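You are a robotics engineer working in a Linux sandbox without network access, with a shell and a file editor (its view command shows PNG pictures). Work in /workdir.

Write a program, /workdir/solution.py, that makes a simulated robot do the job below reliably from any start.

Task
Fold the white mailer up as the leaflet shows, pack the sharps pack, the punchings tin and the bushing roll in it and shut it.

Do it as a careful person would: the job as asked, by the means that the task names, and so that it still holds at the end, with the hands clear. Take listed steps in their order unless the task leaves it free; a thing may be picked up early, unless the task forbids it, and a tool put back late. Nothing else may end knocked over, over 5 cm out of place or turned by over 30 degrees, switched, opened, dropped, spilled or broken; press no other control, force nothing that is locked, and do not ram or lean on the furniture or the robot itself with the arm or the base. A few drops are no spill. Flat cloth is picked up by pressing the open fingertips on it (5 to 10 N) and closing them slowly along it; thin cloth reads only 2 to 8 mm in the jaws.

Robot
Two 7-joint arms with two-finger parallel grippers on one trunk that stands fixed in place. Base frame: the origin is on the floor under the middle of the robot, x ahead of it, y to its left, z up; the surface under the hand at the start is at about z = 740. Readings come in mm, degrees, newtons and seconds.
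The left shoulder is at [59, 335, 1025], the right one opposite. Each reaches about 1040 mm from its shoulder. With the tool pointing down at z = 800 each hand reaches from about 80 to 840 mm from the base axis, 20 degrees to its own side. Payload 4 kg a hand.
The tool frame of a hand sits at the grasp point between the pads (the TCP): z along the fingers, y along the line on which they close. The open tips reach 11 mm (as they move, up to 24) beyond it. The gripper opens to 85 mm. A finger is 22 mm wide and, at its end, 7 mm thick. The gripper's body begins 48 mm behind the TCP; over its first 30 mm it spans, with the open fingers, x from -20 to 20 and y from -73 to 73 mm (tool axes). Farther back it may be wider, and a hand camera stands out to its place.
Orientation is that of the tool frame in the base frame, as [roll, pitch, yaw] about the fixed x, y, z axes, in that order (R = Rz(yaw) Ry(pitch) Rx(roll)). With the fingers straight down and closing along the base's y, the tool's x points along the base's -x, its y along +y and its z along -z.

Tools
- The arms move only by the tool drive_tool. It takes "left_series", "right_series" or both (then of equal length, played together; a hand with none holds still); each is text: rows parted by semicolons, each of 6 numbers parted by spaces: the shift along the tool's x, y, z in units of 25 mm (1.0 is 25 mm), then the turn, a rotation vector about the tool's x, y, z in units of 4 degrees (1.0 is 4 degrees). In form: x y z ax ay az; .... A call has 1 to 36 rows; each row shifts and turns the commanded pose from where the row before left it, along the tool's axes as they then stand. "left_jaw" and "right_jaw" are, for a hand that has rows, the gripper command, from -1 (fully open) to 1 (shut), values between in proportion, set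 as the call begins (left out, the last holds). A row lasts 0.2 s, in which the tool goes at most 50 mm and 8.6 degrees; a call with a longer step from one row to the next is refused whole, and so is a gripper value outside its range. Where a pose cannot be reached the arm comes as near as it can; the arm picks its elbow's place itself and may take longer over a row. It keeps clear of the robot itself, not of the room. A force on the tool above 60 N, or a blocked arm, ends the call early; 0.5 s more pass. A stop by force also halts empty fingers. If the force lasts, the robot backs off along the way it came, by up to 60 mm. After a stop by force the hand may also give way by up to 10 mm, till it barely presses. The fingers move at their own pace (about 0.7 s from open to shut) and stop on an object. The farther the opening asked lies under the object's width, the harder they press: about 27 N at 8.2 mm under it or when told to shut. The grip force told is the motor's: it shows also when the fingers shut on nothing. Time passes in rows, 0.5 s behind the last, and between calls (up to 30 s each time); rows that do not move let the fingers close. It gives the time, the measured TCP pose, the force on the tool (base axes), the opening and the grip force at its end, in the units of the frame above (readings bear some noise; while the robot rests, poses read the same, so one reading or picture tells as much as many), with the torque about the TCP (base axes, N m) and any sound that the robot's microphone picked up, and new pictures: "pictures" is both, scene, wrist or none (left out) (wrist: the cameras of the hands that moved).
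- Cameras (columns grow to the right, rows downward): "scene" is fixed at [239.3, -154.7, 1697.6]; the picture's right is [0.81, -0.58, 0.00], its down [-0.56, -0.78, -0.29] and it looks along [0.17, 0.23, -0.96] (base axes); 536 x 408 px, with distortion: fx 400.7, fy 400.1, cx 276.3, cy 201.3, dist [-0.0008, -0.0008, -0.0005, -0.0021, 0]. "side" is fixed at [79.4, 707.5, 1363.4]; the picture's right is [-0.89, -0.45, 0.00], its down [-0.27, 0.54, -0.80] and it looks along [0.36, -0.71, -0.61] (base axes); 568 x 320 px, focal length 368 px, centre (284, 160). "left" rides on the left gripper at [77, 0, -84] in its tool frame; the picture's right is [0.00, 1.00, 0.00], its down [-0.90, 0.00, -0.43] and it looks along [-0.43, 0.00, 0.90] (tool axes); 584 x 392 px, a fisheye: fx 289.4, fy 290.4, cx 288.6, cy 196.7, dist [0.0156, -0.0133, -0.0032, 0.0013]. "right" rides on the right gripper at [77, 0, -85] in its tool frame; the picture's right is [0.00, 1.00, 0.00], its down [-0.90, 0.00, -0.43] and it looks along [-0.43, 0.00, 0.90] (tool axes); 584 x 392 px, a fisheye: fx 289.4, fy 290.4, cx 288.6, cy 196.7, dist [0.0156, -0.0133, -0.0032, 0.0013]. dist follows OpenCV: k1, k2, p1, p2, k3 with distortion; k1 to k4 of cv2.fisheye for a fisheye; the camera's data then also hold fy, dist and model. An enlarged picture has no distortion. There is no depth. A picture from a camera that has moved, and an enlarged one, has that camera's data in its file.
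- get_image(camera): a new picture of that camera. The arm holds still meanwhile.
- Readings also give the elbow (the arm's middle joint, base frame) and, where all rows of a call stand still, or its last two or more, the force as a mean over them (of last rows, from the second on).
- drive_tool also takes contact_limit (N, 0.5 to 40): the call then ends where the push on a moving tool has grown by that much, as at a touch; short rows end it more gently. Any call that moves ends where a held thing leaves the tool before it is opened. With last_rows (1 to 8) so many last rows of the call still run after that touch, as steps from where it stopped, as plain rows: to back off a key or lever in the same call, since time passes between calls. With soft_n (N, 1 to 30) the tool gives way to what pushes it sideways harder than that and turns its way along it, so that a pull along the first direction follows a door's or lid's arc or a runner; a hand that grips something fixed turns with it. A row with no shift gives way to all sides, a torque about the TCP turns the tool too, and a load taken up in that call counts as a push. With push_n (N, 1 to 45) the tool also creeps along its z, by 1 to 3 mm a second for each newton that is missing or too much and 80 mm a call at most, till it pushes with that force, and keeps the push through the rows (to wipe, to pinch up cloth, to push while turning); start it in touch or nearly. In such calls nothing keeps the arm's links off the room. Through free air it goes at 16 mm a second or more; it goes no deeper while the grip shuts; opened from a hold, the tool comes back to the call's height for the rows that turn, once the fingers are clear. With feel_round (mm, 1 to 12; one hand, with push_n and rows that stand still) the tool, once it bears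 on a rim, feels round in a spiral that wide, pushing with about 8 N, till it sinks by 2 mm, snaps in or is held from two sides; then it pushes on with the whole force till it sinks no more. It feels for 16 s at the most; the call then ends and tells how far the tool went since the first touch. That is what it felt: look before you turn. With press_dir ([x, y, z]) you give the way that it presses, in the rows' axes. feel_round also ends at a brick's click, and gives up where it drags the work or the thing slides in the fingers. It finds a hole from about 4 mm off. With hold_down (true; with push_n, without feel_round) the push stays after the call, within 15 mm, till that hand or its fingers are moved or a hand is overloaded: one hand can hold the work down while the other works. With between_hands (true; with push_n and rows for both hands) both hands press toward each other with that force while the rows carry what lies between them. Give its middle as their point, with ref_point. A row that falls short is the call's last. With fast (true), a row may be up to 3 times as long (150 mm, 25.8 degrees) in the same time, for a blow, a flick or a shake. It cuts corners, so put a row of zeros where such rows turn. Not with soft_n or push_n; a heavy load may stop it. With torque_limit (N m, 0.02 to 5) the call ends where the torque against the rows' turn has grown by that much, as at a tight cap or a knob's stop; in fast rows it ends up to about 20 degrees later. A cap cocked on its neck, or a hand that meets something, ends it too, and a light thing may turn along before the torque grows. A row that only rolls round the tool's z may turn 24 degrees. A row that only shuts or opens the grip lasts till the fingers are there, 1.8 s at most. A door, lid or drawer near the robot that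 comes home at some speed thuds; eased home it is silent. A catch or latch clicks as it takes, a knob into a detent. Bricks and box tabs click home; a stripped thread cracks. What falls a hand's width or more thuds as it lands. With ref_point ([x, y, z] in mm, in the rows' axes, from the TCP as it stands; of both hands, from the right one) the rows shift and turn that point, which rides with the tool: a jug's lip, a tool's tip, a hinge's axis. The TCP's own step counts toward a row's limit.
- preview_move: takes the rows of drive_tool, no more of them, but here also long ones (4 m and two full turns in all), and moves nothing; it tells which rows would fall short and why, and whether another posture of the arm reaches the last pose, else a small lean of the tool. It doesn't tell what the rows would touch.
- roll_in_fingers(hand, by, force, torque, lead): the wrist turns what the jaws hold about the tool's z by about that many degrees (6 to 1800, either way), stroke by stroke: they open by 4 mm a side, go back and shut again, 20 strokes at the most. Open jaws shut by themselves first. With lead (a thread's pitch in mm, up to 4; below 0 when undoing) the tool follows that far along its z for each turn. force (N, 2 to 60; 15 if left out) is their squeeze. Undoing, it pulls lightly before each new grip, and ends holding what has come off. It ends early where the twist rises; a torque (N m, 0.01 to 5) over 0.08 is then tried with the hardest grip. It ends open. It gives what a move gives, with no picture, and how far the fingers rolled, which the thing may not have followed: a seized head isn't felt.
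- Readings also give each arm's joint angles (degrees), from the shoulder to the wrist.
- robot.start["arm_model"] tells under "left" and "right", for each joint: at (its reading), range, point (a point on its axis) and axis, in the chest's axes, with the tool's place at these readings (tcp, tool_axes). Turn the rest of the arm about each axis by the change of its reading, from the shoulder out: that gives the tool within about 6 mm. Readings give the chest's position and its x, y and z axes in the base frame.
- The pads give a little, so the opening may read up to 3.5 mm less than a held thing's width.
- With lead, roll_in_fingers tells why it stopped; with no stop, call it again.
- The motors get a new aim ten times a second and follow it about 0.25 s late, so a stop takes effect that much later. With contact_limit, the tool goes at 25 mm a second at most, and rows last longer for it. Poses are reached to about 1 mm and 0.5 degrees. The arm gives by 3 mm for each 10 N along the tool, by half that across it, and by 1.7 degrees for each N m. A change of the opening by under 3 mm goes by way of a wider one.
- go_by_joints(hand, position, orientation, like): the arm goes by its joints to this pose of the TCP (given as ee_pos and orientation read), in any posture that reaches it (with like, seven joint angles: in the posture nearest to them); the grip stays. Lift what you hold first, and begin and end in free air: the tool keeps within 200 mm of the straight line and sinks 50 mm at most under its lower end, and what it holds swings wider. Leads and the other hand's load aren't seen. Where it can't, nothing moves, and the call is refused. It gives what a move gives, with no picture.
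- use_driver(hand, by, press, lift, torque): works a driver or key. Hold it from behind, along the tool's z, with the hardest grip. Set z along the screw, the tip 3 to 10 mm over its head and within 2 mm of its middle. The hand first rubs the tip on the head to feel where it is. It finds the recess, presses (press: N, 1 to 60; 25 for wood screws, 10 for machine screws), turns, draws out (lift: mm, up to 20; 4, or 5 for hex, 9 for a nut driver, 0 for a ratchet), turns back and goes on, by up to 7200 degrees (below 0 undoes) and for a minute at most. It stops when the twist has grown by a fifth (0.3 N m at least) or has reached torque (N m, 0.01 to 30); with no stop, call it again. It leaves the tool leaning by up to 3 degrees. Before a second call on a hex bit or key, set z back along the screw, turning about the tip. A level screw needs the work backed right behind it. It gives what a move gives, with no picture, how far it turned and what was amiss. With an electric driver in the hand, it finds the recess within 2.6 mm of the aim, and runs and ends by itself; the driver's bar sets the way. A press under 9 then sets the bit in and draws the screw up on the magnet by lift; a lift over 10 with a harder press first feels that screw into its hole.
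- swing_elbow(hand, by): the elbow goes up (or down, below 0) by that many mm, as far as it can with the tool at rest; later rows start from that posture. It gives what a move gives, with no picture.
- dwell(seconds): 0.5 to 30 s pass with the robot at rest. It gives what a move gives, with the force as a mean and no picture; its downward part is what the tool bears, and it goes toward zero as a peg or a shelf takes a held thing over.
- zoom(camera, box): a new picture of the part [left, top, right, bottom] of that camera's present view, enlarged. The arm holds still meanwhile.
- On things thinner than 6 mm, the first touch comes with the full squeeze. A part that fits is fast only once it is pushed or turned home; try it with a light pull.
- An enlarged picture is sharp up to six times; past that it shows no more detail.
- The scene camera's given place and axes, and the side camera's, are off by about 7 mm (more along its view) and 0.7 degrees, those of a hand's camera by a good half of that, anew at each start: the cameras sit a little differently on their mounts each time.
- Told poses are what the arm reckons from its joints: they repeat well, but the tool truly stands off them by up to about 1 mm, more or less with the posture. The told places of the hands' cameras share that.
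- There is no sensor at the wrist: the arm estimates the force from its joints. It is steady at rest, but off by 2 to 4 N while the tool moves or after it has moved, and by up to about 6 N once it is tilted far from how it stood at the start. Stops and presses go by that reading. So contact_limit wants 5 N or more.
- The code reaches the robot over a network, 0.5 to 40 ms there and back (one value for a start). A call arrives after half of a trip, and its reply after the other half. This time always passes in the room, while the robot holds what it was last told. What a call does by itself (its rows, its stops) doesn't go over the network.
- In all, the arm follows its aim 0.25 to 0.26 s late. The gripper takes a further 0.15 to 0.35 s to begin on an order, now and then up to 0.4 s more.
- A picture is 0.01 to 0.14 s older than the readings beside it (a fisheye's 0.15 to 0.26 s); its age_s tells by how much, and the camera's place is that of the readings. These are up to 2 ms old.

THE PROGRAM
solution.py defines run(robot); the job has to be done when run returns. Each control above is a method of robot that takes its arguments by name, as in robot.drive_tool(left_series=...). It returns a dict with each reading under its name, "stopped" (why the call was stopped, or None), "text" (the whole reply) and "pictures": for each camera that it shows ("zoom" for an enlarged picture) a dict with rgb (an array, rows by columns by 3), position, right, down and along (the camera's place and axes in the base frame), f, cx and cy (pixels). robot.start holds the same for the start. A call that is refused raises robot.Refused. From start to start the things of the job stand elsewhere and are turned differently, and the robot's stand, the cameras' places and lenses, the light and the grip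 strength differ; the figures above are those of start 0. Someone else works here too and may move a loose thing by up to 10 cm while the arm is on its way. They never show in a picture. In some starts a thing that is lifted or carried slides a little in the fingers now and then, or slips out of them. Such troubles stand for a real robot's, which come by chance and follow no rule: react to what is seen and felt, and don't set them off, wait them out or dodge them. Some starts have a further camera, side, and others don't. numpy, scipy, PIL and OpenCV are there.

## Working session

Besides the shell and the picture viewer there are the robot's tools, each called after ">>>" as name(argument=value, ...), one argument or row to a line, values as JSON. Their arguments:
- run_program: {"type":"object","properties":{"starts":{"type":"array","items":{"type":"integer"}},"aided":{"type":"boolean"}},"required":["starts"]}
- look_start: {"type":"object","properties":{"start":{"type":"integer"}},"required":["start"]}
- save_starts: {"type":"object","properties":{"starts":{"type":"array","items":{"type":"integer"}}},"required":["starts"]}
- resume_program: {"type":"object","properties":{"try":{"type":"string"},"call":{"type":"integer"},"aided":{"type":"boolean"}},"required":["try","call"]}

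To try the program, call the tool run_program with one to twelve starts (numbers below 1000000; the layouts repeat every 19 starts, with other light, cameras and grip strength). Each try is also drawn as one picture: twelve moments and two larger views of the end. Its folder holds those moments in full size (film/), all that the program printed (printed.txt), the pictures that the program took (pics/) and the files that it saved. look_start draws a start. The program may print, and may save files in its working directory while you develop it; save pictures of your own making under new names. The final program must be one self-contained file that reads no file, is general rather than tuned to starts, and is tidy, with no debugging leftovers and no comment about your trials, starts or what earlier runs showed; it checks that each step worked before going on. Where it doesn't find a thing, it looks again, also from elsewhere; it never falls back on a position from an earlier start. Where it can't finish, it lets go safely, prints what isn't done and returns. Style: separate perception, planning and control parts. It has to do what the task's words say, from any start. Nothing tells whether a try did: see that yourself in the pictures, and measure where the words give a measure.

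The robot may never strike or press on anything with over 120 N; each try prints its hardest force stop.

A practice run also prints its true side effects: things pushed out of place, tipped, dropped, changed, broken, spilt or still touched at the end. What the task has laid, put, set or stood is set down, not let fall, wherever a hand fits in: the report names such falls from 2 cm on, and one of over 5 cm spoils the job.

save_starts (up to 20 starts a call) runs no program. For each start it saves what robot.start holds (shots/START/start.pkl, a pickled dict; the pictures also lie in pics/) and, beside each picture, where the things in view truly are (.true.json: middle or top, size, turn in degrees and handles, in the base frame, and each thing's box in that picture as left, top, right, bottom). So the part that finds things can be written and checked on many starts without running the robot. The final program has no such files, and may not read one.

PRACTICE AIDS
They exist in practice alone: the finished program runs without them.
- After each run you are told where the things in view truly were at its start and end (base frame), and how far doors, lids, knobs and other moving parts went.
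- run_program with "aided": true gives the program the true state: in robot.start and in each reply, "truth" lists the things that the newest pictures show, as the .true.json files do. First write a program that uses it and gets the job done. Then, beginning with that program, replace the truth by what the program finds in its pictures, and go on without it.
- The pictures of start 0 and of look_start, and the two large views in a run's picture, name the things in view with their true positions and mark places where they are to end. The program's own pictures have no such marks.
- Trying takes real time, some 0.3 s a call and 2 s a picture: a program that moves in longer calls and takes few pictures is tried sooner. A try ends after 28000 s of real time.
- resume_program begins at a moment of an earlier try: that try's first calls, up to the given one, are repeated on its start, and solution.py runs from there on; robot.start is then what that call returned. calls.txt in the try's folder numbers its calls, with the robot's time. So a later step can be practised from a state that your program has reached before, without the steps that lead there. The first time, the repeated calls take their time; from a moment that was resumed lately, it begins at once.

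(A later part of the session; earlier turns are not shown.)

```bash
cd /workdir && cat src/a_geometry.py src/b_perception.py
```

```text
"""Folds the white mailer as its leaflet shows, packs the three things in it and shuts it.

Parts: geometry (the mailer's cut), perception (pictures to poses), planning (poses to paths),
control (paths to robot calls) and the job, which takes the leaflet's steps and checks each.
Units are mm, degrees and newtons. The mailer's frame has its origin on the table under the
middle of the floor panel, X to the right, Y toward the lid and Z up.
"""
import re
from collections import namedtuple
from functools import partial
from itertools import groupby

import cv2
import numpy as np
from scipy import ndimage
from scipy.spatial.transform import Rotation

# ---------------------------------------------------------------------------------------------
# Geometry
# ---------------------------------------------------------------------------------------------

TABLE_Z = 740.0
SIDES = {"left": -1, "right": 1}
EX, EY, EZ = np.eye(3)
WRIST = 310.0                      # behind the TCP

HALF_CARD = 1.4                    # half the card's thickness; creases lie in its middle plane
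FLOOR_X, FLOOR_Y = 93.2, 59.0      # half sizes of the floor
WALL, WALL_TOP, INNER_WALL = 58.0, 6.9, 54.3
EAR_X, WING_X, WING, LID = 90.0, 82.2, 47.8, 114.7

Panel = namedtuple("Panel", "parent hinge axis outline")
Item = namedtuple("Item", "name colour length width height")
Spot = namedtuple("Spot", "xy yaw")

PACK = Item("sharps pack", "green", 104.0, 38.0, 17.0)
TIN = Item("punchings tin", "blue", 48.0, 48.0, 18.0)
ROLL = Item("bushing roll", "red", 44.0, 44.0, 16.0)
ITEMS = (PACK, TIN, ROLL)


def vec(*values):
    return np.array(values, float)


def cos(angle):
    return np.cos(np.radians(angle))


def sin(angle):
    return np.sin(np.radians(angle))


def heading(azimuth):
    return vec(cos(azimuth), sin(azimuth), 0)


def wrap(angle, period=360):
    return (angle + period / 2) % period - period / 2


def norm(vectors):
    return np.linalg.norm(vectors, axis=-1)


def unit(vectors):
    return vectors / np.maximum(norm(vectors), 1e-9)[..., None]


def dot(a, b):
    return np.sum(a * b, axis=-1)


def turn(rotvec):
    return Rotation.from_rotvec(np.radians(rotvec)).as_matrix()


def rotvec_of(matrix):
    return np.degrees(Rotation.from_matrix(matrix).as_rotvec())


def other(side):
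    return "left" if side == "right" else "right"


def shoulder(side):
    return vec(59, -335 * SIDES[side], 1025)


def tip_depth(opening):
    """How far the fingertips reach beyond the TCP at this opening."""
    return np.sqrt(57.5 ** 2 - (opening / 2 - 5.7) ** 2) - 33.2


def cut_panels():
    """The panels of the flat blank, parents first. Outlines are convex and run anticlockwise."""
    panels = {}

    def add(name, parent, hinge, axis, points):
        outline = cv2.convexHull(np.float32(points))[:, 0].astype(float)
        panels[name] = Panel(parent, vec(*hinge, HALF_CARD), axis, outline)

    def about_y(half):
        return half + [(-x, y) for x, y in half]

    add("floor", None, (0, 0), EX, about_y([(FLOOR_X, -FLOOR_Y), (FLOOR_X, FLOOR_Y)]))
    add("front wall", "floor", (0, -FLOOR_Y), -EX, about_y([(EAR_X, -116.8), (EAR_X, -FLOOR_Y)]))
    add("back wall", "floor", (0, FLOOR_Y), EX, about_y([(EAR_X, FLOOR_Y), (EAR_X, 117)]))
    add("lid", "back wall", (0, 117), EX, about_y([(WING_X, 117), (WING_X, 231.7)]))
    add("tuck flap", "lid", (0, 231.7), EX,
        about_y([(77, 231.7), (77, 261), (75.3, 269.3), (70.6, 276.4), (63.5, 281.1), (55, 282.8)]))
    ear = [(EAR_X, 62.4), (140.3, 62.4), (144, 66), (144, 99.1), (119, 112.6), (EAR_X, 114.7)]
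    wing = [(WING_X, 119.6), (89, 120.8), (97.5, 125.1), (106, 133.1), (116.5, 147.1),
            (130, 167.9), (130, 207.1), (WING_X, 224.3)]
    strips = [("outer wall", [(FLOOR_X, FLOOR_Y), (96.7, 60.4), (151.2, 60.4)]),
              ("wall top", [(151.2, 56.1), (158.1, 56)]),
              ("inner wall", [(158.1, 56), (212.4, 52.9)])]
    for side, s in SIDES.items():
        for end, t in (("front", -1), ("back", 1)):
            add(f"{side} {end} ear", f"{end} wall", (s * EAR_X, 0), -s * EY,
                [(s * x, t * y) for x, y in ear])
        add(f"{side} lid wing", "lid", (s * WING_X, 0), -s * EY, [(s * x, y) for x, y in wing])
        parent = "floor"
        for strip, half in strips:
            add(f"{side} {strip}", parent, (s * half[0][0], 0), -s * EY,
                [(s * x, t * y) for x, y in half for t in (-1, 1)])
            parent = f"{side} {strip}"
    return panels


PANELS = cut_panels()


def depth_in(outline, points):
    """How far 2-D points lie inside a convex outline (below 0 outside it)."""
    along = unit(np.roll(outline, -1, axis=0) - outline)
    inward = np.column_stack([-along[:, 1], along[:, 0]])
    return (points @ inward.T - dot(outline, inward)).min(axis=-1)


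def sample_rims(spacing=5.0):
    """For each panel: points along its outline, their outward directions, and which are creases."""
    rims = {}
    for name, panel in PANELS.items():
        points, outward = [], []
        for a, b in zip(panel.outline, np.roll(panel.outline, -1, axis=0)):
            count = int(norm(b - a) / spacing)
            points += [vec(*(a + (b - a) * (i + 0.5) / count), HALF_CARD) for i in range(count)]
            outward += [np.cross(vec(*unit(b - a), 0), EZ)] * count
        points, outward = np.array(points), np.array(outward)
        beyond = (points + 0.5 * outward)[:, :2]
        crease = np.any([depth_in(p.outline, beyond) > 0 for p in PANELS.values()], axis=0)
        x, y = np.abs(points[:, 0]), points[:, 1]
        on_tab = (x > 212) & (np.abs(np.abs(y) - 31) < 14)
        in_notch = (y < -116) & (x < 14)
        plain = ~(on_tab | in_notch)
        rims[name] = points[plain], outward[plain], crease[plain]
    return rims


RIMS = sample_rims()


class Mailer(dict):
    """The mailer's state: "x", "y" and "yaw" of its frame, and each panel's fold angle."""

    def __missing__(self, panel):
        return 0.0

    def but(self, changes):
        return Mailer({**self, **changes})

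    @property
    def origin(self):
        return vec(self["x"], self["y"], TABLE_Z)

    @property
    def axes(self):
        return turn(self["yaw"] * EZ)

    def to_base(self, points):
        return np.asarray(points, float) @ self.axes.T + self.origin

    def to_local(self, points):
        return (np.asarray(points, float) - self.origin) @ self.axes

    def placements(self):
        """For each panel, the rotation and shift that take it from the flat cut to the base frame."""
        placed = {None: (self.axes, self.origin)}
        for name, panel in PANELS.items():
            rotation, shift = placed[panel.parent]
            folded = rotation @ turn(self[name] * panel.axis)
            placed[name] = folded, shift + (rotation - folded) @ panel.hinge
        del placed[None]
        return placed

    def outlines(self):
        return [np.insert(PANELS[name].outline, 2, HALF_CARD, axis=1) @ rotation.T + shift
                for name, (rotation, shift) in self.placements().items()]


def item_distance(item, spot, points):
    """Distance of 2-D points from an item's footprint (below 0 inside it)."""
    local = (points - spot.xy) @ turn(spot.yaw * EZ)[:2, :2]
    if item.length == item.width:
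        return norm(local) - item.width / 2
    excess = np.abs(local) - vec(item.length, item.width) / 2
    return norm(np.maximum(excess, 0)) + np.minimum(excess.max(axis=-1), 0)


# ---------------------------------------------------------------------------------------------
# Perception
# ---------------------------------------------------------------------------------------------

Desk = namedtuple("Desk", "near far right left")
Edges = namedtuple("Edges", "panel local point tangent card_side shaded")

WORKSPACE = ((50, 950), (-500, 650))
CAMERAS = {"scene": (0.7, 8.0), "side": (0.7, 8.0), "left": (0.3, 4.0), "right": (0.3, 4.0)}   # likely errors


class Fit(namedtuple("Fit", "mailer support count")):
    """A fitted mailer, with the share and the number of its expected edges that the pictures show."""

    @property
    def merit(self):
        return self.count * (1.7 - 0.7 / max(self.support, 0.01))

    @property
    def sound(self):
        return self.support > 0.45 and self.count > 30


def grid(x_range, y_range, step):
    """Points over the table; rows run along the base's y, columns along its x."""
    return np.stack(np.meshgrid(np.arange(*x_range, step), np.arange(*y_range, step)), axis=-1)


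def ramp(values, zero, one):
    return np.clip((values - zero) / (one - zero), 0, 1)


def correlate(image, template):
    return cv2.filter2D(np.float32(image), -1, np.float32(template), borderType=cv2.BORDER_CONSTANT)


def robot_capsules(reading):
    """The arms and grippers as (end, end, radius), to tell what they hide from a camera."""
    capsules = []
    for hand in SIDES:
        axes = Rotation.from_euler("xyz", reading[f"{hand}_orientation"], degrees=True).as_matrix()
        tcp, elbow = vec(*reading[f"{hand}_ee_pos"]), vec(*reading[f"{hand}_elbow"])
        half, tip = reading[f"{hand}_width"] / 2, tip_depth(reading[f"{hand}_width"])
        parts = [((0, 0, -85), (0, 0, -160), 40), ((0, 0, -170), (0, 0, -WRIST), 55),
                 ((55, -30, -150), (55, 30, -150), 28), ((79, 0, -105), (79, 0, -112), 17)]
        for f in (-1, 1):
            joint = (0, f * (half + 17), tip - 52)
            parts += [((0, f * (half + 4), tip - 8), joint, 17), (joint, (0, f * 52, -70), 18)]
        capsules += [(tcp + axes @ a, tcp + axes @ b, radius) for a, b, radius in parts]
        capsules += [(tcp - WRIST * axes[:, 2], elbow, 55), (elbow, shoulder(hand), 60)]
    return capsules


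def tones_of(rgb):
    """Redness, yellowness and brightness, as logarithms: light and colour cast only shift them."""
    red, green, blue = np.log(np.float32(rgb) + 6).transpose(2, 0, 1)
    return np.dstack([red - green, green - blue, green])


def table_tone(rgb):
    """The tone of the brown desk in a picture that shows much of it."""
    tones = tones_of(rgb).reshape(-1, 3)
    brown = tones[np.all((tones > (0.07, 0.14, 4.4)) & (tones < (0.48, 0.50, 5.55)), axis=1)]
    if len(brown) < 500:
        return vec(0.19, 0.28, 4.9)
    warmth = brown[:, 0] + brown[:, 1]
    return np.median(brown[warmth > np.percentile(warmth, 75) - 0.15], axis=0)


class View:
    """A picture with its camera. `mount` is the camera's error: a small turn and a shift."""

    def __init__(self, camera, picture, mount, table, reading):
        self.camera, self.mount = camera, mount
        self.lens = {key: value for key, value in picture.items() if key != "rgb"}
        self.capsules = robot_capsules(reading)
        self.tones = np.float32(tones_of(picture["rgb"]) - table)

    def placement(self):
        axes = np.array([self.lens[key] for key in ("right", "down", "along")]).T
        return self.lens["position"] + axes @ self.mount[3:], axes @ turn(self.mount[:3])

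    def project(self, points):
        centre, axes = self.placement()
        x, y, z = np.moveaxis((points - centre) @ axes, -1, 0)
        dist = self.lens.get("dist")
        if self.lens.get("model") == "fisheye":
            off_axis = np.hypot(x, y) + 1e-9
            angle = np.minimum(np.arctan2(off_axis, z), 1.5)
            scale = angle * np.polyval([*dist[::-1], 1], angle ** 2) / off_axis
            x, y = x * scale, y * scale
        else:
            x, y = (np.clip(v / np.maximum(z, 1), -1.2, 1.2) for v in (x, y))
            if dist is not None:
                k1, k2, p1, p2, k3 = dist
                r2 = x * x + y * y
                radial = np.polyval([k3, k2, k1, 1], r2)
                x, y = (x * radial + 2 * p1 * x * y + p2 * (r2 + 2 * x * x),
                        y * radial + p1 * (r2 + 2 * y * y) + 2 * p2 * x * y)
        focal = self.lens["f"], self.lens.get("fy", self.lens["f"])
        return np.stack([x, y], axis=-1) * focal + (self.lens["cx"], self.lens["cy"])

    def sees(self, points):
        """Which points lie in the picture and not behind the robot."""
        pixels = self.project(points)
        seen = np.all((pixels > 3) & (pixels < np.array(self.tones.shape[1::-1]) - 4), axis=-1)
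        centre, axes = self.placement()
        rays, reach = unit(points - centre), norm(points - centre)
        if self.lens.get("model") == "fisheye":
            seen &= rays @ axes[:, 2] > cos(59)
        for a, b, radius in self.capsules:
            start, span = a - centre, b - a
            start_along, span_along = rays @ start, rays @ span
            share = (start_along * span_along - start @ span) / (span @ span - span_along ** 2 + 1e-6)
            nearest = start + np.clip(share, 0, 1)[..., None] * span
            along = dot(nearest, rays)
            seen &= (dot(nearest, nearest) - along ** 2 > radius ** 2) | (along < 0) | (along > reach)
        return seen

    def sample(self, pixels):
        return cv2.remap(self.tones, np.float32(pixels), None, cv2.INTER_LINEAR,
                         borderMode=cv2.BORDER_REPLICATE)

    def colours(self, xy, height=0.0):
        """How much each colour class shows at a grid of points this high over the table."""
        points = np.insert(np.float64(xy), 2, TABLE_Z + height, axis=-1)
        red, yellow, bright = np.moveaxis(self.sample(self.project(points)), -1, 0)
        warm, lit = red + yellow, ramp(bright, -1.1, -0.7)
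        off_table = np.maximum(np.abs(warm), np.abs(red - yellow))
        classes = {
            "seen": 1.0,
            "table": ramp(off_table, 0.22, 0.12) * lit,
            "pale": ramp(warm, -0.10, -0.22) * ramp(bright, -0.6, -0.25) * ramp(red, -0.42, -0.32),
            "red": ramp(red, 0.3, 0.6),
            "green": ramp(red, -0.22, -0.38) * ramp(yellow, -0.40, -0.28),
            "blue": ramp(yellow + 0.15 * np.clip(bright, -1.2, 0), -0.33, -0.55) * ramp(red, 0.0, -0.15),
        }
        seen = self.sees(points)
        return {name: np.float32(share * seen) for name, share in classes.items()}


def distance_to_card(placed, centre, targets):
    """How far rays from the centre through the targets run before they meet a panel."""
    rays, nearest = unit(targets - centre), np.full(len(targets), np.inf)
    for name, (rotation, shift) in placed.items():
        start, local = (centre - shift) @ rotation, rays @ rotation
        length = (HALF_CARD - start[2]) / np.where(np.abs(local[:, 2]) < 1e-6, 1e-6, local[:, 2])
        inside = depth_in(PANELS[name].outline, start[:2] + length[:, None] * local[:, :2]) > 0
        nearest = np.where(inside & (length > 0), np.minimum(nearest, length), nearest)
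    return nearest


def expected_edges(view, mailer, panels=PANELS):
    """Where this view should show white card beside the table or beside a brown cut edge."""
    centre, placed, parts = view.placement()[0], mailer.placements(), []
    for name in panels:
        (points, outward, crease), (rotation, shift) = RIMS[name], placed[name]
        parts.append((np.full(len(points), list(PANELS).index(name)), points @ rotation.T + shift,
                      outward @ rotation.T, np.tile(rotation[:, 2], (len(points), 1)), crease))
    panel, middle, outward, normal, crease = (np.concatenate(part) for part in zip(*parts))
    to_camera = unit(centre - middle)
    roof = normal[:, 2] < -0.7                     # outside up, so brighter than the walls round it
    normal = normal * np.sign(dot(normal, to_camera))[:, None]
    tangent = np.cross(normal, outward)
    across = unit(np.cross(tangent, to_camera))    # from the panel's face over its edge

    def card_at(offset):
        return np.isfinite(distance_to_card(placed, centre, middle + offset * across))

    in_sight = view.sees(middle) & (distance_to_card(placed, centre, middle) > norm(middle - centre) - 2)
    cut_shows = ~crease & (dot(outward, to_camera) > 0.3)
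    card_before, card_beyond = card_at(-4), card_at(2) | card_at(5)
    near = in_sight & card_before & (cut_shows | ~card_beyond | roof & crease)
    far = in_sight & cut_shows & card_at(4)
    near_point = middle + HALF_CARD * np.where(crease[:, None], across, normal)
    point = np.concatenate([near_point[near], (middle - HALF_CARD * normal)[far]])
    index = np.concatenate([np.flatnonzero(near), np.flatnonzero(far)])
    rotations, shifts = (np.array(part)[panel[index]] for part in zip(*placed.values()))
    return Edges(panel[index], np.einsum("nji,nj->ni", rotations, point - shifts), point,
                 tangent[index], np.concatenate([-across[near], across[far]]),
                 (crease & (normal[:, 2] < 0.3))[index])


def edge_contrast(view, edges, offsets):
    """How well the picture shows each edge at these offsets (mm) toward its card side."""
    pixel = view.project(edges.point)
    along = view.project(edges.point + edges.tangent) - pixel
    step = view.project(edges.point + edges.card_side) - pixel
    normal = unit(along[:, ::-1] * (1, -1))
    step = normal * dot(step, normal)[:, None]
    line = pixel[:, None] + offsets[:, None] * step[:, None]
    gap = 1.3 * unit(step)[:, None]
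    jump = np.mean([view.sample(line + shift * along[:, None] + gap)
                    - view.sample(line + shift * along[:, None] - gap)
                    for shift in (-3, -1.5, 0, 1.5, 3)], axis=0)
    brighter = np.where(edges.shaded[:, None], 0.3 * np.abs(jump[..., 2]), 0.5 * jump[..., 2])
    return brighter - jump[..., 0] - jump[..., 1], line, step


class Eyes:
    """Takes pictures and finds the mailer, the free part of the desk and the things in them."""

    def __init__(self, robot):
        self.robot = robot
        self.mounts = {camera: np.zeros(6) for camera in CAMERAS}
        self.tables = {camera: table_tone(picture["rgb"]) for camera, picture in robot.start["pictures"].items()}

    def look(self, reading, cameras=None):
        return [View(camera, self.robot.get_image(camera=camera)["pictures"][camera],
                     self.mounts[camera], self.tables[camera], reading) for camera in cameras or self.tables]

    def fit(self, views, mailer, freedom, reaches=(6, 4, 2.5, 2), calibrate=()):
        """Fits the mailer's edges to the views. `freedom` gives the entries of its state that may
        change, each with its likely error. So may the mounts of the cameras to `calibrate`."""
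        keys = list(freedom)
        cameras = sorted({view.camera for view in views} & set(calibrate))
        sigma = np.concatenate([list(freedom.values())]
                               + [np.repeat(CAMERAS[camera], 3) for camera in cameras])
        prior = np.concatenate([[mailer[key] for key in keys], np.zeros(6 * len(cameras))])
        values = first = np.concatenate([prior[:len(keys)]] + [self.mounts[camera] for camera in cameras])

        def adopt(trial):
            for camera, mount in zip(cameras, trial[len(keys):].reshape(-1, 6)):
                self.mounts[camera][:] = mount
            return mailer.but(dict(zip(keys, trial)))

        def misses(trial, matches):
            rotations, shifts = (np.array(part) for part in zip(*adopt(trial).placements().values()))
            return np.concatenate([
                dot(view.project(np.einsum("nij,nj->ni", rotations[e.panel], e.local)
                                 + shifts[e.panel]) - found, gauge)
                for view, e, found, gauge, _ in matches])

        for reach in reaches:
            matches = [match for view in views for match in self.match(view, adopt(values), reach)]
            if not matches:
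                return Fit(mailer, 0.0, 0)
            clear = np.concatenate([match[-1] for match in matches])
            miss = misses(values, matches)
            slopes = np.column_stack([(misses(values + 0.01 * nudge, matches) - miss) / 0.01
                                      for nudge in np.eye(len(values))])
            change = np.zeros(len(values))
            for _ in range(5):
                weight = 0.3 * clear / (1 + ((miss + slopes @ change) / (0.7 * reach)) ** 2) ** 2
                change = np.linalg.solve((slopes.T * weight) @ slopes + np.diag(sigma ** -2.0),
                                         (prior - values) / sigma ** 2 - (slopes.T * weight) @ miss)
            values = values + change
        agree = (np.abs(misses(values, matches)) < 1.5) & (clear > 0.5)
        fit = Fit(adopt(values), float(agree.mean()), int(agree.sum()))
        if not fit.sound:
            adopt(first)
        return fit

    @staticmethod
    def match(view, mailer, reach):
        """Pairs each expected edge with the clearest one within reach in the picture."""
        edges = expected_edges(view, mailer)
        if len(edges.point):
            offsets = np.arange(-reach, reach + 0.1, 0.2)
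            contrast, line, step = edge_contrast(view, edges, offsets)
            rows = np.arange(len(line))
            best = np.argmax(contrast * (1 - 0.4 * (offsets / reach) ** 2), axis=1)
            gauge = unit(step) / np.hypot(0.5, 0.5 * norm(step))[:, None]
            yield view, edges, line[rows, best], gauge, ramp(contrast[rows, best], 0.06, 0.2)

    @staticmethod
    def likeliest(views, mailer, options):
        """The mailer with that one of these sets of fold angles at which its edges show best."""
        moved = []
        for name, panel in PANELS.items():
            if name in options[0] or panel.parent in moved:
                moved.append(name)
        scores = np.zeros(len(options))
        for i, option in enumerate(options):
            for view in views:
                edges = expected_edges(view, mailer.but(option), moved)
                if len(edges.point):
                    contrast = edge_contrast(view, edges, np.linspace(-1.5, 1.5, 7))[0].max(axis=1)
                    scores[i] += np.sum(ramp(contrast, 0.05, 0.35) - 0.25)
        return mailer.but(options[np.argmax(scores)])

    def follow(self, views, mailer, loose, options=()):
        """Fits a mailer that has moved little. `loose` are the panels that may have swung a bit;
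        `options` are the sets of fold angles in which the last step may have left it."""
        freedom = {"x": 5, "y": 5, "yaw": 2, **dict.fromkeys(loose, 5)}
        fit = self.fit(views, mailer, freedom)
        if options:
            rival = self.fit(views, self.likeliest(views, fit.mailer, options), freedom)
            if rival.merit > fit.merit + 10:
                return rival
        return fit

    def locate(self, views, mailer, swing, calibrate=()):
        """Finds a mailer that may lie anywhere, turned by up to this much."""
        return self.settle(views, self.search(views, mailer, mailer["yaw"] + np.arange(-swing, swing, 4.0)), calibrate)

    def settle(self, views, rough, calibrate):
        return self.fit(views, rough, {"x": 20, "y": 20, "yaw": 5}, (16, 12, 8, 5, 3, 2, 2), calibrate)

    @staticmethod
    def search(views, mailer, yaws, step=6.0):
        """The rough place of the mailer, folded as it is, from its white shape on the table."""
        cells, patch = grid(*WORKSPACE, step), 60
        evidence = []
        for view in views:
            colours = view.colours(cells)
            evidence.append(colours["pale"] - colours["table"])
        best = -np.inf, mailer
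        for yaw in yaws:
            trial, score = mailer.but({"yaw": yaw}), 0
            for view, image in zip(views, evidence):
                centre, shape = view.placement()[0], np.zeros((2 * patch + 1,) * 2, np.uint8)
                for outline in trial.outlines():
                    stretch = (centre[2] - TABLE_Z) / np.maximum(centre[2] - outline[:, 2:], 10)
                    shadow = (centre + (outline - centre) * stretch - trial.origin)[:, :2]
                    cv2.fillConvexPoly(shape, np.int32(np.round(shadow / step + patch)), 1)
                ring = cv2.dilate(shape, np.ones((9, 9), np.uint8)) - shape
                score = score + correlate(image, shape / max(shape.sum(), 1) - ring / max(ring.sum(), 1))
            x, y = cells[np.unravel_index(np.argmax(score), score.shape)]
            if score.max() > best[0]:
                best = score.max(), trial.but({"x": x, "y": y})
        return best[1]

    @staticmethod
    def desk(views, mailer, step=5.0):
        """The bounds of the bare table round the flat blank, up to its edges and the leaflet."""
        cells = grid(*WORKSPACE, step)
        colours = [view.colours(cells) for view in views]
        bare = sum(c["table"] for c in colours) > 0.45 * np.maximum(sum(c["seen"] for c in colours), 1)
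        blank = np.any([depth_in(outline[:, :2], cells) > -15 for outline in mailer.outlines()], axis=0)
        labels = ndimage.label(ndimage.binary_opening(bare | blank, iterations=2))[0]
        free = ndimage.binary_fill_holes(labels == np.bincount(labels[blank]).argmax())
        x, y = np.where(free[..., None], cells, np.nan).transpose(2, 0, 1)
        rows, columns = free.sum(axis=1) * step > 250, free.sum(axis=0) * step > 350
        return Desk(near=np.percentile(np.nanmin(x[rows], axis=1), 60),
                    far=np.percentile(np.nanmax(x[rows], axis=1), 35),
                    right=np.percentile(np.nanmin(y[:, columns], axis=0), 75),
                    left=np.percentile(np.nanmax(y[:, columns], axis=0), 50))

    @staticmethod
    def find(views, item, centre, span, step, floor=0.0):
        """The spot within the span round the centre where the item lies flat, and how sure that is."""
        cells = grid(*zip(centre - span, centre + span), step)
        half = step * np.ceil((item.length / 2 + 22) / step)
        patch = grid((-half, half + step / 2), (-half, half + step / 2), step)
        labelled = item is not ROLL
        colours = [view.colours(cells, floor + item.height * (0.9 if labelled else 0.6)) for view in views]
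        seen = np.maximum(sum(c["seen"] for c in colours), 1)
        own, pale, table = (sum(c[name] for c in colours) / seen for name in (item.colour, "pale", "table"))
        best = None, 0.0
        for yaw in np.arange(0, 180, 2 * step) if item.length > item.width else [0.0]:
            distance = item_distance(item, Spot(np.zeros(2), yaw), patch)

            def mean(image, low, high):
                band = ramp(distance, low - step / 2, low + step / 2) * ramp(distance, high + step / 2, high - step / 2)
                return correlate(image, band / band.sum())

            face = mean(np.maximum(0.7 * own, pale) if labelled else own, -99, -5)
            rim = np.maximum(mean(own, -3.5, 0), 0.4 * mean(table, 5, 14) ** 4) ** 0.5
            score = face * rim * (1 - mean(table, -99, 0)) * (1 - mean(own, 4 * labelled, 12))
            if score.max() > best[1]:
                best = Spot(cells[np.unravel_index(np.argmax(score), score.shape)], yaw), float(score.max())
        return best

    def find_near(self, views, item, xy):
        spot, score = self.find(views, item, xy, vec(1, 1) * (item.length / 2 + 45), 1.0)
        return spot if score > 0.2 and norm(spot.xy - xy) < 25 else None

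    def find_on_desk(self, views, item, desk):
        low, high = vec(desk.near - 30, desk.right), vec(desk.far + 30, desk.left + 10)
        spot, score = self.find(views, item, (low + high) / 2, (high - low) / 2, 2.5)
        return spot if score > 0.2 else None
```

```bash
cd /workdir && cat src/c_planning.py
```

```text
# ---------------------------------------------------------------------------------------------
# Planning
# ---------------------------------------------------------------------------------------------

Pose = namedtuple("Pose", "position axes")

TIP = vec(0, 0, 24)                # the middle of the shut fingertips, in the tool's frame
FINGER_X, FINGER_Y = 11.0, 7.0     # a fingertip's half width and its thickness
HOVER = 4.0                        # a pressing finger starts this far over the card
GRIP_HEIGHT = 4.0                  # of the fingertips over the foot of a gripped item
SQUARE_YAW = -90.0                 # the lid points away from the robot
NOTCH = vec(144, 60.4, 0)          # between an ear's end and a side of the flat blank
CAMERA_AZIMUTHS = np.arange(95, 275, 10.0)


def tool(camera, lean=0.0, toward=0.0):
    """Tool axes: fingers down, the camera at one azimuth, the wrist leaning toward another."""
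    return turn(lean * heading(toward + 90)) @ turn(camera * EZ) @ np.diag([1.0, -1, -1])


def edgewise(along, outward, slant):
    """Tool axes with the pads parallel to a flap, the wrist `slant` off its crease's direction."""
    z = -(along * cos(slant) + outward * sin(slant))
    x = along * sin(slant) - outward * cos(slant)
    return np.column_stack([x, np.cross(z, x), z])


def lowest_tip(axes):
    """The point of the shut fingertips that meets a level surface first."""
    return TIP - vec(FINGER_X, FINGER_Y, 0) * np.clip(20 * axes[2], -1, 1)


def shifted(pose, shift):
    return Pose(pose.position + shift, pose.axes)


def backed(pose, distance):
    return shifted(pose, -distance * pose.axes[:, 2])


def raised(pose, height):
    return shifted(pose, height * EZ)


class Plan:
    """Paths for the work on one side of the mailer; the left side is the right one mirrored.
    The hand of that side works while the other holds the mailer down."""

    def __init__(self, mailer, side):
        self.mailer, self.side, self.sign = mailer, side, SIDES[side]
        self.axes = mailer.axes @ np.diag([self.sign, 1, 1])

    def pose(self, point, axes, ref=TIP):
        """The pose that puts the tool's point `ref` at this point of the mailer's frame."""
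        axes = self.axes @ axes
        position = self.mailer.origin + self.axes @ vec(*point) - axes @ ref
        return Pose(position, axes @ np.diag([1, self.sign, 1]))

    def local(self, spot):
        x, y, _ = self.mailer.to_local([*spot.xy, 0])
        return Spot(vec(self.sign * x, y), self.sign * (spot.yaw - self.mailer["yaw"]))

    def cramped(self, pose):
        """Whether the wrist would come so near the shoulder that the elbow can hardly bend enough."""
        return norm(backed(pose, WRIST).position - shoulder(self.side)) < 245

    # Looking and holding

    def standby(self):
        """Clear of the mailer, with all of it in the hand's camera."""
        return self.pose((190, -30, 110), tool(180, 42))

    def way_to_standby(self, pose):
        """First up, then out to the hand's own side."""
        tip = (pose.position + pose.axes @ TIP - self.mailer.origin) @ self.axes
        up = raised(pose, max(90 - tip[2], 0))
        return [up, shifted(up, max(140 - tip[0], 0) * self.axes[:, 0]), self.standby()]

    def viewpoints(self):
        """Far apart and turned against each other, so that the camera's errors show."""
        return [self.pose((125, -50, 110), tool(95, 10)), self.pose((125, 200, 110), tool(180, 10)),
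                self.pose((125, 170, 110), tool(262, 10)), self.standby()]

    def over_side(self):
        return self.pose((170, 15, 70), tool(265))

    def hold(self, place):
        """The other hand's pose just over a place, its opening and the force with which it presses."""
        if place == "on the far side wall":
            point = (-FLOOR_X - HALF_CARD, 0, WALL + 2 * HALF_CARD + HOVER)
            return self.pose(point, tool(180, 25, 180), vec(-6, 0, tip_depth(80))), 80, -30 * EZ
        xy, axes, bias = {"behind the front wall": ((0, 15), tool(90, 30, 120), -4 * EY),
                          "on the lid": ((-25, 185), tool(90, 25, 180), 4 * EX),
                          "out of the back wall's way": ((-10, -32), tool(-85, 17, -90), 0),
                          "on the floor": ((-25, 0), tool(0, 30, 180), 0)}[place]
        return self.pose((*xy, 2 * HALF_CARD + HOVER), axes, lowest_tip(axes)), 0, self.axes @ (bias - 36 * EZ)

    # Front and back wall

    def edge_lift(self, hinge, outward, length, top, axes, ref, push):
        """A fingertip bears on a flat panel's edge and carries it up round the crease.
        Gives the way there, the stroke and the way off."""
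        def at(radius, height):
            return self.pose(vec(*hinge, height) + radius * heading(outward), axes, ref)

        stroke = [at(length + 6, -0.5), at(length, -0.9), at(length - push, -1.8)]
        stroke += [at((length - push) * cos(a), (length - push / 3) * sin(a)) for a in range(4, top + 1, 4)]
        return [at(length + 7, 40), at(length + 7, 8)], stroke, [at(length + 5, length * sin(top) - 3)]

    def front_lift(self, push):
        return self.edge_lift((25, -FLOOR_Y), -90, WALL, 64, tool(270), TIP - FINGER_X * EX, push)

    def wing_lift(self, push):
        return self.edge_lift((WING_X, 188), 0, WING, 76, tool(180), TIP + FINGER_X * EX, push)

    def front_overfold(self, top):
        """A fingertip goes under the lifted front wall and bends it far inward, so that it
        springs back to upright. Gives the way in and the way out."""
        def at(out, height):
            return self.pose((25, -FLOOR_Y - out, height), tool(270), TIP - FINGER_X * EX)

        def on_wall(a):
            return at(47 * cos(a) + HALF_CARD * sin(a), 47 * sin(a) + HALF_CARD * (1 - cos(a)))

        under = min(self.mailer["front wall"], 27)
        way_in = [at(64, 70), at(63, WALL * sin(under) - 12)]
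        way_in += [at(53 * cos(a), WALL * sin(a) - 11) for a in np.linspace(under, 90, 8)]
        way_in += [on_wall(a) for a in np.linspace(99, top, 9)]
        return way_in, [on_wall(a) for a in (120, 100, 80, 70)] + [at(41, 80)]

    def wing_handle(self, wing, back, lid):
        """The jaws on the lid's wing, at these folds of the wing, the back wall and the lid."""
        point, axes = vec(104, 173, HALF_CARD), edgewise(EY, EX, 80)
        for name, angle in (("right lid wing", wing), ("lid", lid), ("back wall", back)):
            panel = PANELS[name]
            rotation = turn(angle * panel.axis)
            point, axes = panel.hinge + rotation @ (point - panel.hinge), rotation @ axes
        return self.pose(point, axes)

    def back_overfold(self, top):
        """Held by its wing, the lid levers the back wall up and far inward, then back to upright."""
        back, lid = self.mailer["back wall"], self.mailer["lid"]
        wing = 48 if back < 15 else self.mailer[f"{self.side} lid wing"]
        way_in = [self.wing_handle(wing * min(1, 1.25 * (1 - t)), back + t * (90 - back), lid)
                  for t in np.linspace(0, 1, 2 + int(abs(90 - back) / 6.5))]
        way_in += [self.wing_handle(0, a, min(lid, 0.97 * (90 - a))) for a in np.linspace(96, top, 13)]
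        return way_in, [self.wing_handle(0, 90 + 48 * t, -32 - 18 * t) for t in np.linspace(1, 0, 7)]

    # Ears and wings: one finger sweeps the flap round, then the jaws crease it against its panel.

    @staticmethod
    def crease_opening(angle):
        return 30 * np.tan(np.radians(180 - angle)) + 2 * HALF_CARD

    def ear_fold(self, end, opening, top):
        """Gives the way there, the sweep, the pose for creasing and the way off."""
        t, axes, height = 1 if end == "back" else -1, tool(180, 15), 28
        if end == "back" or self.cramped(self.pose((126, -124, height), axes)):
            axes, height = tool(180, 66), 38       # from the side, under the lid's wing

        def at(out, inward, up=0.0, width=opening):
            point = (EAR_X + out, t * (FLOOR_Y - inward + width / 2), height + up)
            return self.pose(point, axes, vec(FINGER_X, 0, tip_depth(width)))

        way_there = [at(110, -48, 70), at(70, -48, 10), at(36, -48)]
        sweep = [at(*p) for p in ((37, -19), (38, -2), (31, 12), (22, 20), (10, 25), (1, 27), (-10, 28), (-30, 30))]
        gap = self.crease_opening(top)
        return way_there, sweep, at(-30, gap - HALF_CARD, 0, gap), [at(-28, 32), at(25, 33), at(80, 30, 60)]

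    def lid_frame(self, tilt):
        """The lid's hinge, its direction and its inner normal, tilted forward from upright."""
        back = self.mailer["back wall"]
        hinge = vec(0, FLOOR_Y + WALL * cos(back), HALF_CARD + WALL * sin(back))
        return hinge, vec(0, -sin(tilt), cos(tilt)), vec(0, -cos(tilt), -sin(tilt))

    @property
    def lid_tilt(self):
        return self.mailer["back wall"] + self.mailer["lid"] - 90

    def wing_grip(self, angle, tilt):
        hinge, along, normal = self.lid_frame(tilt)
        outward = EX * cos(angle) + normal * sin(angle)
        return self.pose(hinge + WING_X * EX + 68 * along + 26 * outward, edgewise(along, outward, 50))

    def wing_fold(self, opening, top):
        """Gives the way there, the sweep, the pose for creasing and the way off."""
        hinge, along, normal = self.lid_frame(self.lid_tilt + 3)
        axes = edgewise(along, EX, 50)

        def at(out, inward, width=opening):
            point = hinge + (WING_X + out) * EX + 70 * along + (inward - width / 2) * normal
            return self.pose(point, axes, vec(FINGER_X, 0, tip_depth(width)))

        sweep = [at(*p) for p in ((20, 25), (10, 29), (0, 30), (-12, 28), (-30, 26))]
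        gap = self.crease_opening(top)
        return [at(70, 50), at(55, 25)], sweep, at(-30, gap - HALF_CARD, gap), [at(-28, 32), at(-10, 34), at(70, 34)]

    def tuck_grip(self, angle, tilt):
        hinge, along, normal = self.lid_frame(tilt)
        outward = along * cos(angle) + normal * sin(angle)
        return self.pose(hinge + LID * along + 34 * outward + 12 * EX, edgewise(outward, EX, 60))

    # Side walls

    def inner_finger(self, point, lean=0.0, opening=0.0, behind_pad=0.0, across=0.0):
        """Places the tip of the finger nearer the box's middle, with the jaws across the wall."""
        ref = vec(across, opening / 2 + behind_pad, tip_depth(opening))
        return self.pose(point, tool(270, lean), ref)

    def shoulder_lift(self, push):
        """Lifts the outer wall by the step in its edge; lifted by its end, only the inner wall
        would bend. Gives the way there, the stroke and the way off."""
        def at(*point):
            return self.inner_finger(point, behind_pad=FINGER_Y, across=-FINGER_X)

        step, radius = FLOOR_X + WALL, WALL - push
        stroke = [at(160, -62, -0.5), at(158, -53, -0.7), at(step, -53, -0.9), at(step - push, -53, -1.8)]
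        stroke += [at(FLOOR_X + radius * cos(a), -53, (WALL - 3) * sin(a)) for a in range(4, 53, 4)]
        way_off = [at(138, -62, 39), at(150, -85, 44), at(190, -85, 80), self.over_side()]
        return [self.over_side(), at(160, -65, 40), at(160, -65, 8)], stroke, way_off

    @staticmethod
    def on_inner_wall(outer, rolled, radius):
        """A point on the inner wall's face, with the outer wall up and the rest rolled this far."""
        def along(angle):
            return vec(cos(angle), 0, sin(angle))

        return (vec(FLOOR_X, 0, HALF_CARD) + WALL * along(outer) + WALL_TOP * along(outer + rolled / 2)
                + radius * along(outer + rolled) + HALF_CARD * along(outer + rolled - 90))

    def side_raise(self):
        """The shut fingers go under the lifted side and bend it up farther."""
        def at(point, lean=45):
            return self.inner_finger(point, lean, behind_pad=FINGER_Y)

        start = np.clip(self.mailer[f"{self.side} outer wall"], 13, 20)
        arc = [self.on_inner_wall(a, 0, INNER_WALL) - (10, 0, 13) for a in np.linspace(start, 66, 7)]
        way_there = [at((225, 0, 70)), at((224, 0, arc[0][2] + 8)), at((212, 0, arc[0][2] - 3))]
        return way_there, [at(p) for p in arc], [at(self.on_inner_wall(a, 0, 35), 40) for a in (60, 45)]

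    def side_roll(self, opening):
        """The open jaws stand the side up and roll its inner wall over the ears, to level."""
        keys = [(35, 0, 30), (45, 0, 26), (60, 0, 26), (75, 0, 26), (90, 0, 26), (90, 15, 26),
                (90, 30, 26), (90, 45, 26), (90, 55, 30), (90, 65, 35), (90, 72, 40)]
        path = [self.inner_finger(self.on_inner_wall(*key), 30, opening, FINGER_Y) for key in keys]
        return path + [self.inner_finger(self.on_inner_wall(90, rolled, 35), lean, opening)
                       for rolled, lean in ((82, 28), (92, 28), (100, 24))]

    def side_regrip(self, opening):
        """The open jaws take a rolled side that has sprung out and stand it up again."""
        start = self.mailer[f"{self.side} outer wall"]
        path = [self.inner_finger(self.on_inner_wall(outer, 100, 35), 114 - outer, opening)
                for outer in np.linspace(np.clip(start, 45, 85), 90, 6)]
        return [backed(path[0], 50)] + path

    def side_close(self):
        """Openings and poses at which the jaws, astride the wall, close its two halves."""
        stages = []
        for rolled, lean in ((112, 16), (124, 8), (136, 2), (148, 0)):
            point = self.on_inner_wall(90, rolled, 36)
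            opening = (FLOOR_X + HALF_CARD - point[0]) / cos(lean)
            stages.append((opening, self.inner_finger(point - EX, lean, opening)))
        return stages + [(23, self.astride(23, 24))]

    def astride(self, opening, height):
        return self.inner_finger((FLOOR_X + HALF_CARD - opening, 0, height), 0, opening)

    def over_tabs(self):
        return self.pose((88.5, 0, WALL + 2 * HALF_CARD + HOVER), tool(270))

    # Packing

    def grasp(self, spot, height, width):
        """Fingertips this high on both sides of a local spot, the camera toward its yaw."""
        return self.pose((*spot.xy, height), tool(spot.yaw), vec(0, 0, tip_depth(width)))

    def gate(self, camera, height, width):
        """Beside the box and in front of its open lid: every way to or from the box leads here."""
        return self.grasp(Spot(vec(190, -30), camera), height, width)

    def way_to_gate(self, spot, camera, height, width):
        aside = Spot(vec(max(spot.xy[0], 190), spot.xy[1]), spot.yaw)
        return [self.grasp(spot, height, width), self.grasp(aside, height, width), self.gate(camera, height, width)]

    def obstacles(self, desk, spots):
        """The open box, the desk's borders and the items, as blocks at local spots."""
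        blocks = [(Item("lid", None, 170, 110, 230), Spot(vec(0, 125), 0))]
        for s in (-1, 1):
            blocks += [(Item("wall", None, 190, 3, 61), Spot(vec(0, s * 62), 0)),
                       (Item("wall", None, 10, 124, 61), Spot(vec(s * 90, 0), 0)),
                       (Item("wing", None, 8, 40, 155), Spot(vec(s * 81, 62), 0))]
        beyond = [(Item("leaflet", None, 400, 2000, 300), Spot(vec(desk.far + 215, 0), 0)),
                  (Item("case", None, 2000, 400, 30), Spot(vec(0, desk.right - 205), 0))]
        return blocks + [(block, self.local(spot)) for block, spot in beyond + list(spots.items())]

    @staticmethod
    def gripper_room(spot, opening, blocks):
        """The least distance between the blocks and a gripper that reaches down at a local spot."""
        parts = [(80, 0, 105, 20), (-40, 0, 105, 16), (0, 0, 100, 42)]
        for s in (-1, 1):
            parts += [(55, 30 * s, 160, 25), (0, s * (opening / 2 + 18), 50, 13), (0, s * (opening / 2 + 9), 25, 10)]
            parts += [(x, s * (opening / 2 + 5), 0, 6) for x in (-6, 6)]
        parts = np.array(parts)
        xy = spot.xy + parts[:, :2] @ turn(spot.yaw * EZ)[:2, :2].T
        return min(np.min((item_distance(block, place, xy) - parts[:, 3])[parts[:, 2] < block.height])
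                   for block, place in blocks)

    def choose_grasp(self, item, spot, blocks, liked):
        """The local spot and the opening with which the item is best taken, and the room there."""
        place = self.local(spot)
        azimuths = CAMERA_AZIMUTHS if item.length == item.width else [185 + wrap(place.yaw - 185, 180)]
        options = []
        for azimuth in azimuths:
            for spare in (7, 14, 24):
                grasp = Spot(place.xy, azimuth)
                room = self.gripper_room(grasp, item.width + spare, blocks)
                merit = min(room, spare / 2) - 0.01 * abs(azimuth - liked)
                options.append((merit, grasp, item.width + spare, room))
        return max(options, key=lambda option: option[0])[1:]

    def choose_berth(self, item, blocks):
        """Where the gripper has room to set the item down in the box, and the place to which it
        is then pushed (or None), so that the next finds room too. Gives None if the floor is full."""
        def room(xy, yaw):
            rim = item_rim(item, Spot(vec(*xy), yaw))
            return min(item_distance(block, place, rim).min() for block, place in blocks if block.name != "wing")

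        yaw = 180.0 if item is PACK else 270.0
        berths = {PACK: [((0, 2), (0, 30))],
                  TIN: [((-20, -18), (-44, -18)), ((20, -18), (44, -18))],
                  ROLL: [((23, -17), None), ((-23, -17), None)]}[item]
        berths += [(xy, None) for xy in grid((-26, 27), (-26, 33), 4).reshape(-1, 2)]
        for xy, pushed in berths:
            berth = Spot(vec(*xy), yaw)
            if min(room(xy, yaw), room(pushed or xy, yaw), self.gripper_room(berth, item.width + 6, blocks)) > 1:
                return berth, pushed and vec(*pushed)
        return None

    def push(self, item, berth, goal):
        """The shut fingers, from over an item in the box, slide it to the goal."""
        way = unit(goal - berth.xy)
        behind = (item.width / 2 + FINGER_Y + 1) * way
        keys = [(berth.xy - behind - 6 * way, 30), (berth.xy - behind - 6 * way, 13),
                (goal - behind, 13), (goal - behind - 6 * way, 15)]
        return [self.grasp(Spot(xy, berth.yaw), height, 0) for xy, height in keys]

    # Lid

    def lid_close(self, opening):
        """The front finger brings the lid over and draws the tuck flap in behind the front wall,
        while the rear one presses the lid down. Gives the way there, the stroke and a last pat."""
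        axes, ref = tool(180, 25), vec(-FINGER_X, -(opening + FINGER_Y) / 2, tip_depth(opening))

        def at(tilt, tuck, aside=0.0):
            hinge, along, _ = self.lid_frame(tilt)
            _, flap, inward = self.lid_frame(tilt + tuck)
            clear = HALF_CARD + FINGER_Y / 2 * abs(flap[2])
            return self.pose(hinge + LID * along + 30 * flap - clear * inward + (10 + aside) * EX, axes, ref)

        start = min(self.lid_tilt - 10, 30)
        way_there = [at(start, 45, 150), at(start, 45)]
        stroke = [at(tilt, 50) for tilt in np.arange(start + 5, 50, 6)]
        stroke += [at(*key) for key in ((50, 50), (51, 60), (52, 72), (53, 84), (54, 96), (56, 106),
                                        (61, 108), (66, 105), (70, 100), (72, 98))]
        pat = [self.pose((10, y, z), axes, ref) for y, z in ((-58, 68), (-38, 72), (-38, 59.5), (-38, 75))]
        return way_there, stroke, pat


def item_rim(item, spot):
    """Points round an item's footprint."""
    angles = np.arange(0, 360, 15)
    rim = np.column_stack([cos(angles), sin(angles)])
    if item.length > item.width:
        rim /= np.abs(rim).max(axis=1, keepdims=True)
    return spot.xy + (rim * (item.length / 2, item.width / 2)) @ turn(spot.yaw * EZ)[:2, :2].T


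def blank_route(mailer, goal, desk):
    """States along which the flat blank slides to the goal within the desk's bounds."""
    swing = np.clip(wrap(goal["yaw"] - mailer["yaw"]), -110, 110)
    route = []
    for t in np.linspace(0, 1, 4 + int(abs(swing) / 4)):
        state = mailer.but({key: (1 - t) * mailer[key] + t * goal[key] for key in "xy"})
        state["yaw"] = mailer["yaw"] + t * swing
        corners = np.vstack(state.outlines())[:, :2]
        inward = (np.maximum(vec(desk.near - 70, desk.right + 5) - corners.min(axis=0), 0)
                  + np.minimum(vec(desk.far - 5, desk.left + 10) - corners.max(axis=0), 0))
        route.append(state.but({"x": state["x"] + inward[0], "y": state["y"] + inward[1]}))
    return [mailer] + route


def working_room(route, item, spot):
    """How far an item is from the sliding blank, and from the fingers that will work round it."""
    rim = item_rim(item, spot)
    room = min(-depth_in(outline[:, :2], rim).max() - 6 for state in route[1::2] + route[-1:]
               for outline in state.outlines())
    for state in route:
        for signs in cage_corners(route[:1] + route[-1:]).values():
            room = min(room, item_distance(item, spot, state.to_base((NOTCH + 18) * signs)[:2]) - 20)
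    for x, y, radius in ((165, -73, 22), (148, 188, 22), (140, 130, 32), (222, 0, 20), (25, -135, 20)):
        for s in (-1, 1):
            room = min(room, item_distance(item, spot, route[-1].to_base([s * x, y, 0])[:2]) - radius)
    return room


def work_place(mailer, desk, spots):
    """Where the blank is best folded: square to the robot, in reach, with room round it."""
    x = min(max(405, desk.near + 122), desk.far - 295)
    highest = min(desk.left - 220, 175)
    options = [mailer.but({"x": x, "y": y, "yaw": SQUARE_YAW}) for y in highest - np.arange(0, 150, 10)]

    def merit(state):
        rooms = [working_room([state], item, spot) for item, spot in spots.items()]
        return min(rooms + [30]) - 0.05 * abs(state["y"] - 100)

    return max(options, key=merit)


def parking_spot(item, route, desk, spots):
    """A free place for an item that lies in the blank's way."""
    def merit(spot):
        rim = item_rim(item, spot)
        rooms = [item_distance(thing, place, rim).min() - 15 for thing, place in spots.items() if thing is not item]
        return min(rooms + [working_room(route, item, spot), 25]) - 0.02 * norm(spot.xy - spots[item].xy)

    cells = grid((desk.near + 70, min(desk.far - 70, 680)), (desk.right + 65, route[-1]["y"] - 200), 25)
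    return max((Spot(xy, 180.0) for xy in cells.reshape(-1, 2)), key=merit)


def cage_corners(route):
    """For each hand a notch of the blank (as signs of X and Y), so that the two lie diagonally
    opposite and the hands keep to their own sides along the route."""
    def spread(signs):
        return min(-(state.axes @ (NOTCH * signs))[1] for state in route)

    signs = max((vec(x, y, 0) for x in (1, -1) for y in (-1, 1)), key=spread)
    return {hand: s * signs for hand, s in SIDES.items()}


def cage_pose(state, hand, signs, gap, height=0.0):
    """The shut fingers in the notch between an ear and a side, this far from both edges."""
    lean = np.clip((norm(state.to_base(NOTCH * signs)[:2] - shoulder(hand)[:2]) - 670) / 5, 0, 15)
    inward = 90 + 90 * signs[0]
    point = (NOTCH + (gap, gap + FINGER_Y, 0)) * signs + height * EZ
    return Plan(state, "right").pose(point, tool(inward, lean, inward), TIP + FINGER_X * EX)


def lookouts(mailer, desk):
    """Poses from which the right hand's camera sees the desk, or clears the fixed cameras' view."""
    places = [(desk.far - 130, desk.right + 110), (max(desk.near + 100, 340), desk.right + 60),
              (mailer["x"], mailer["y"] - 150), (mailer["x"] + 150, mailer["y"] - 220)]
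    return [Pose(vec(x, y, TABLE_Z + 230), tool(90)) for x, y in places]
```

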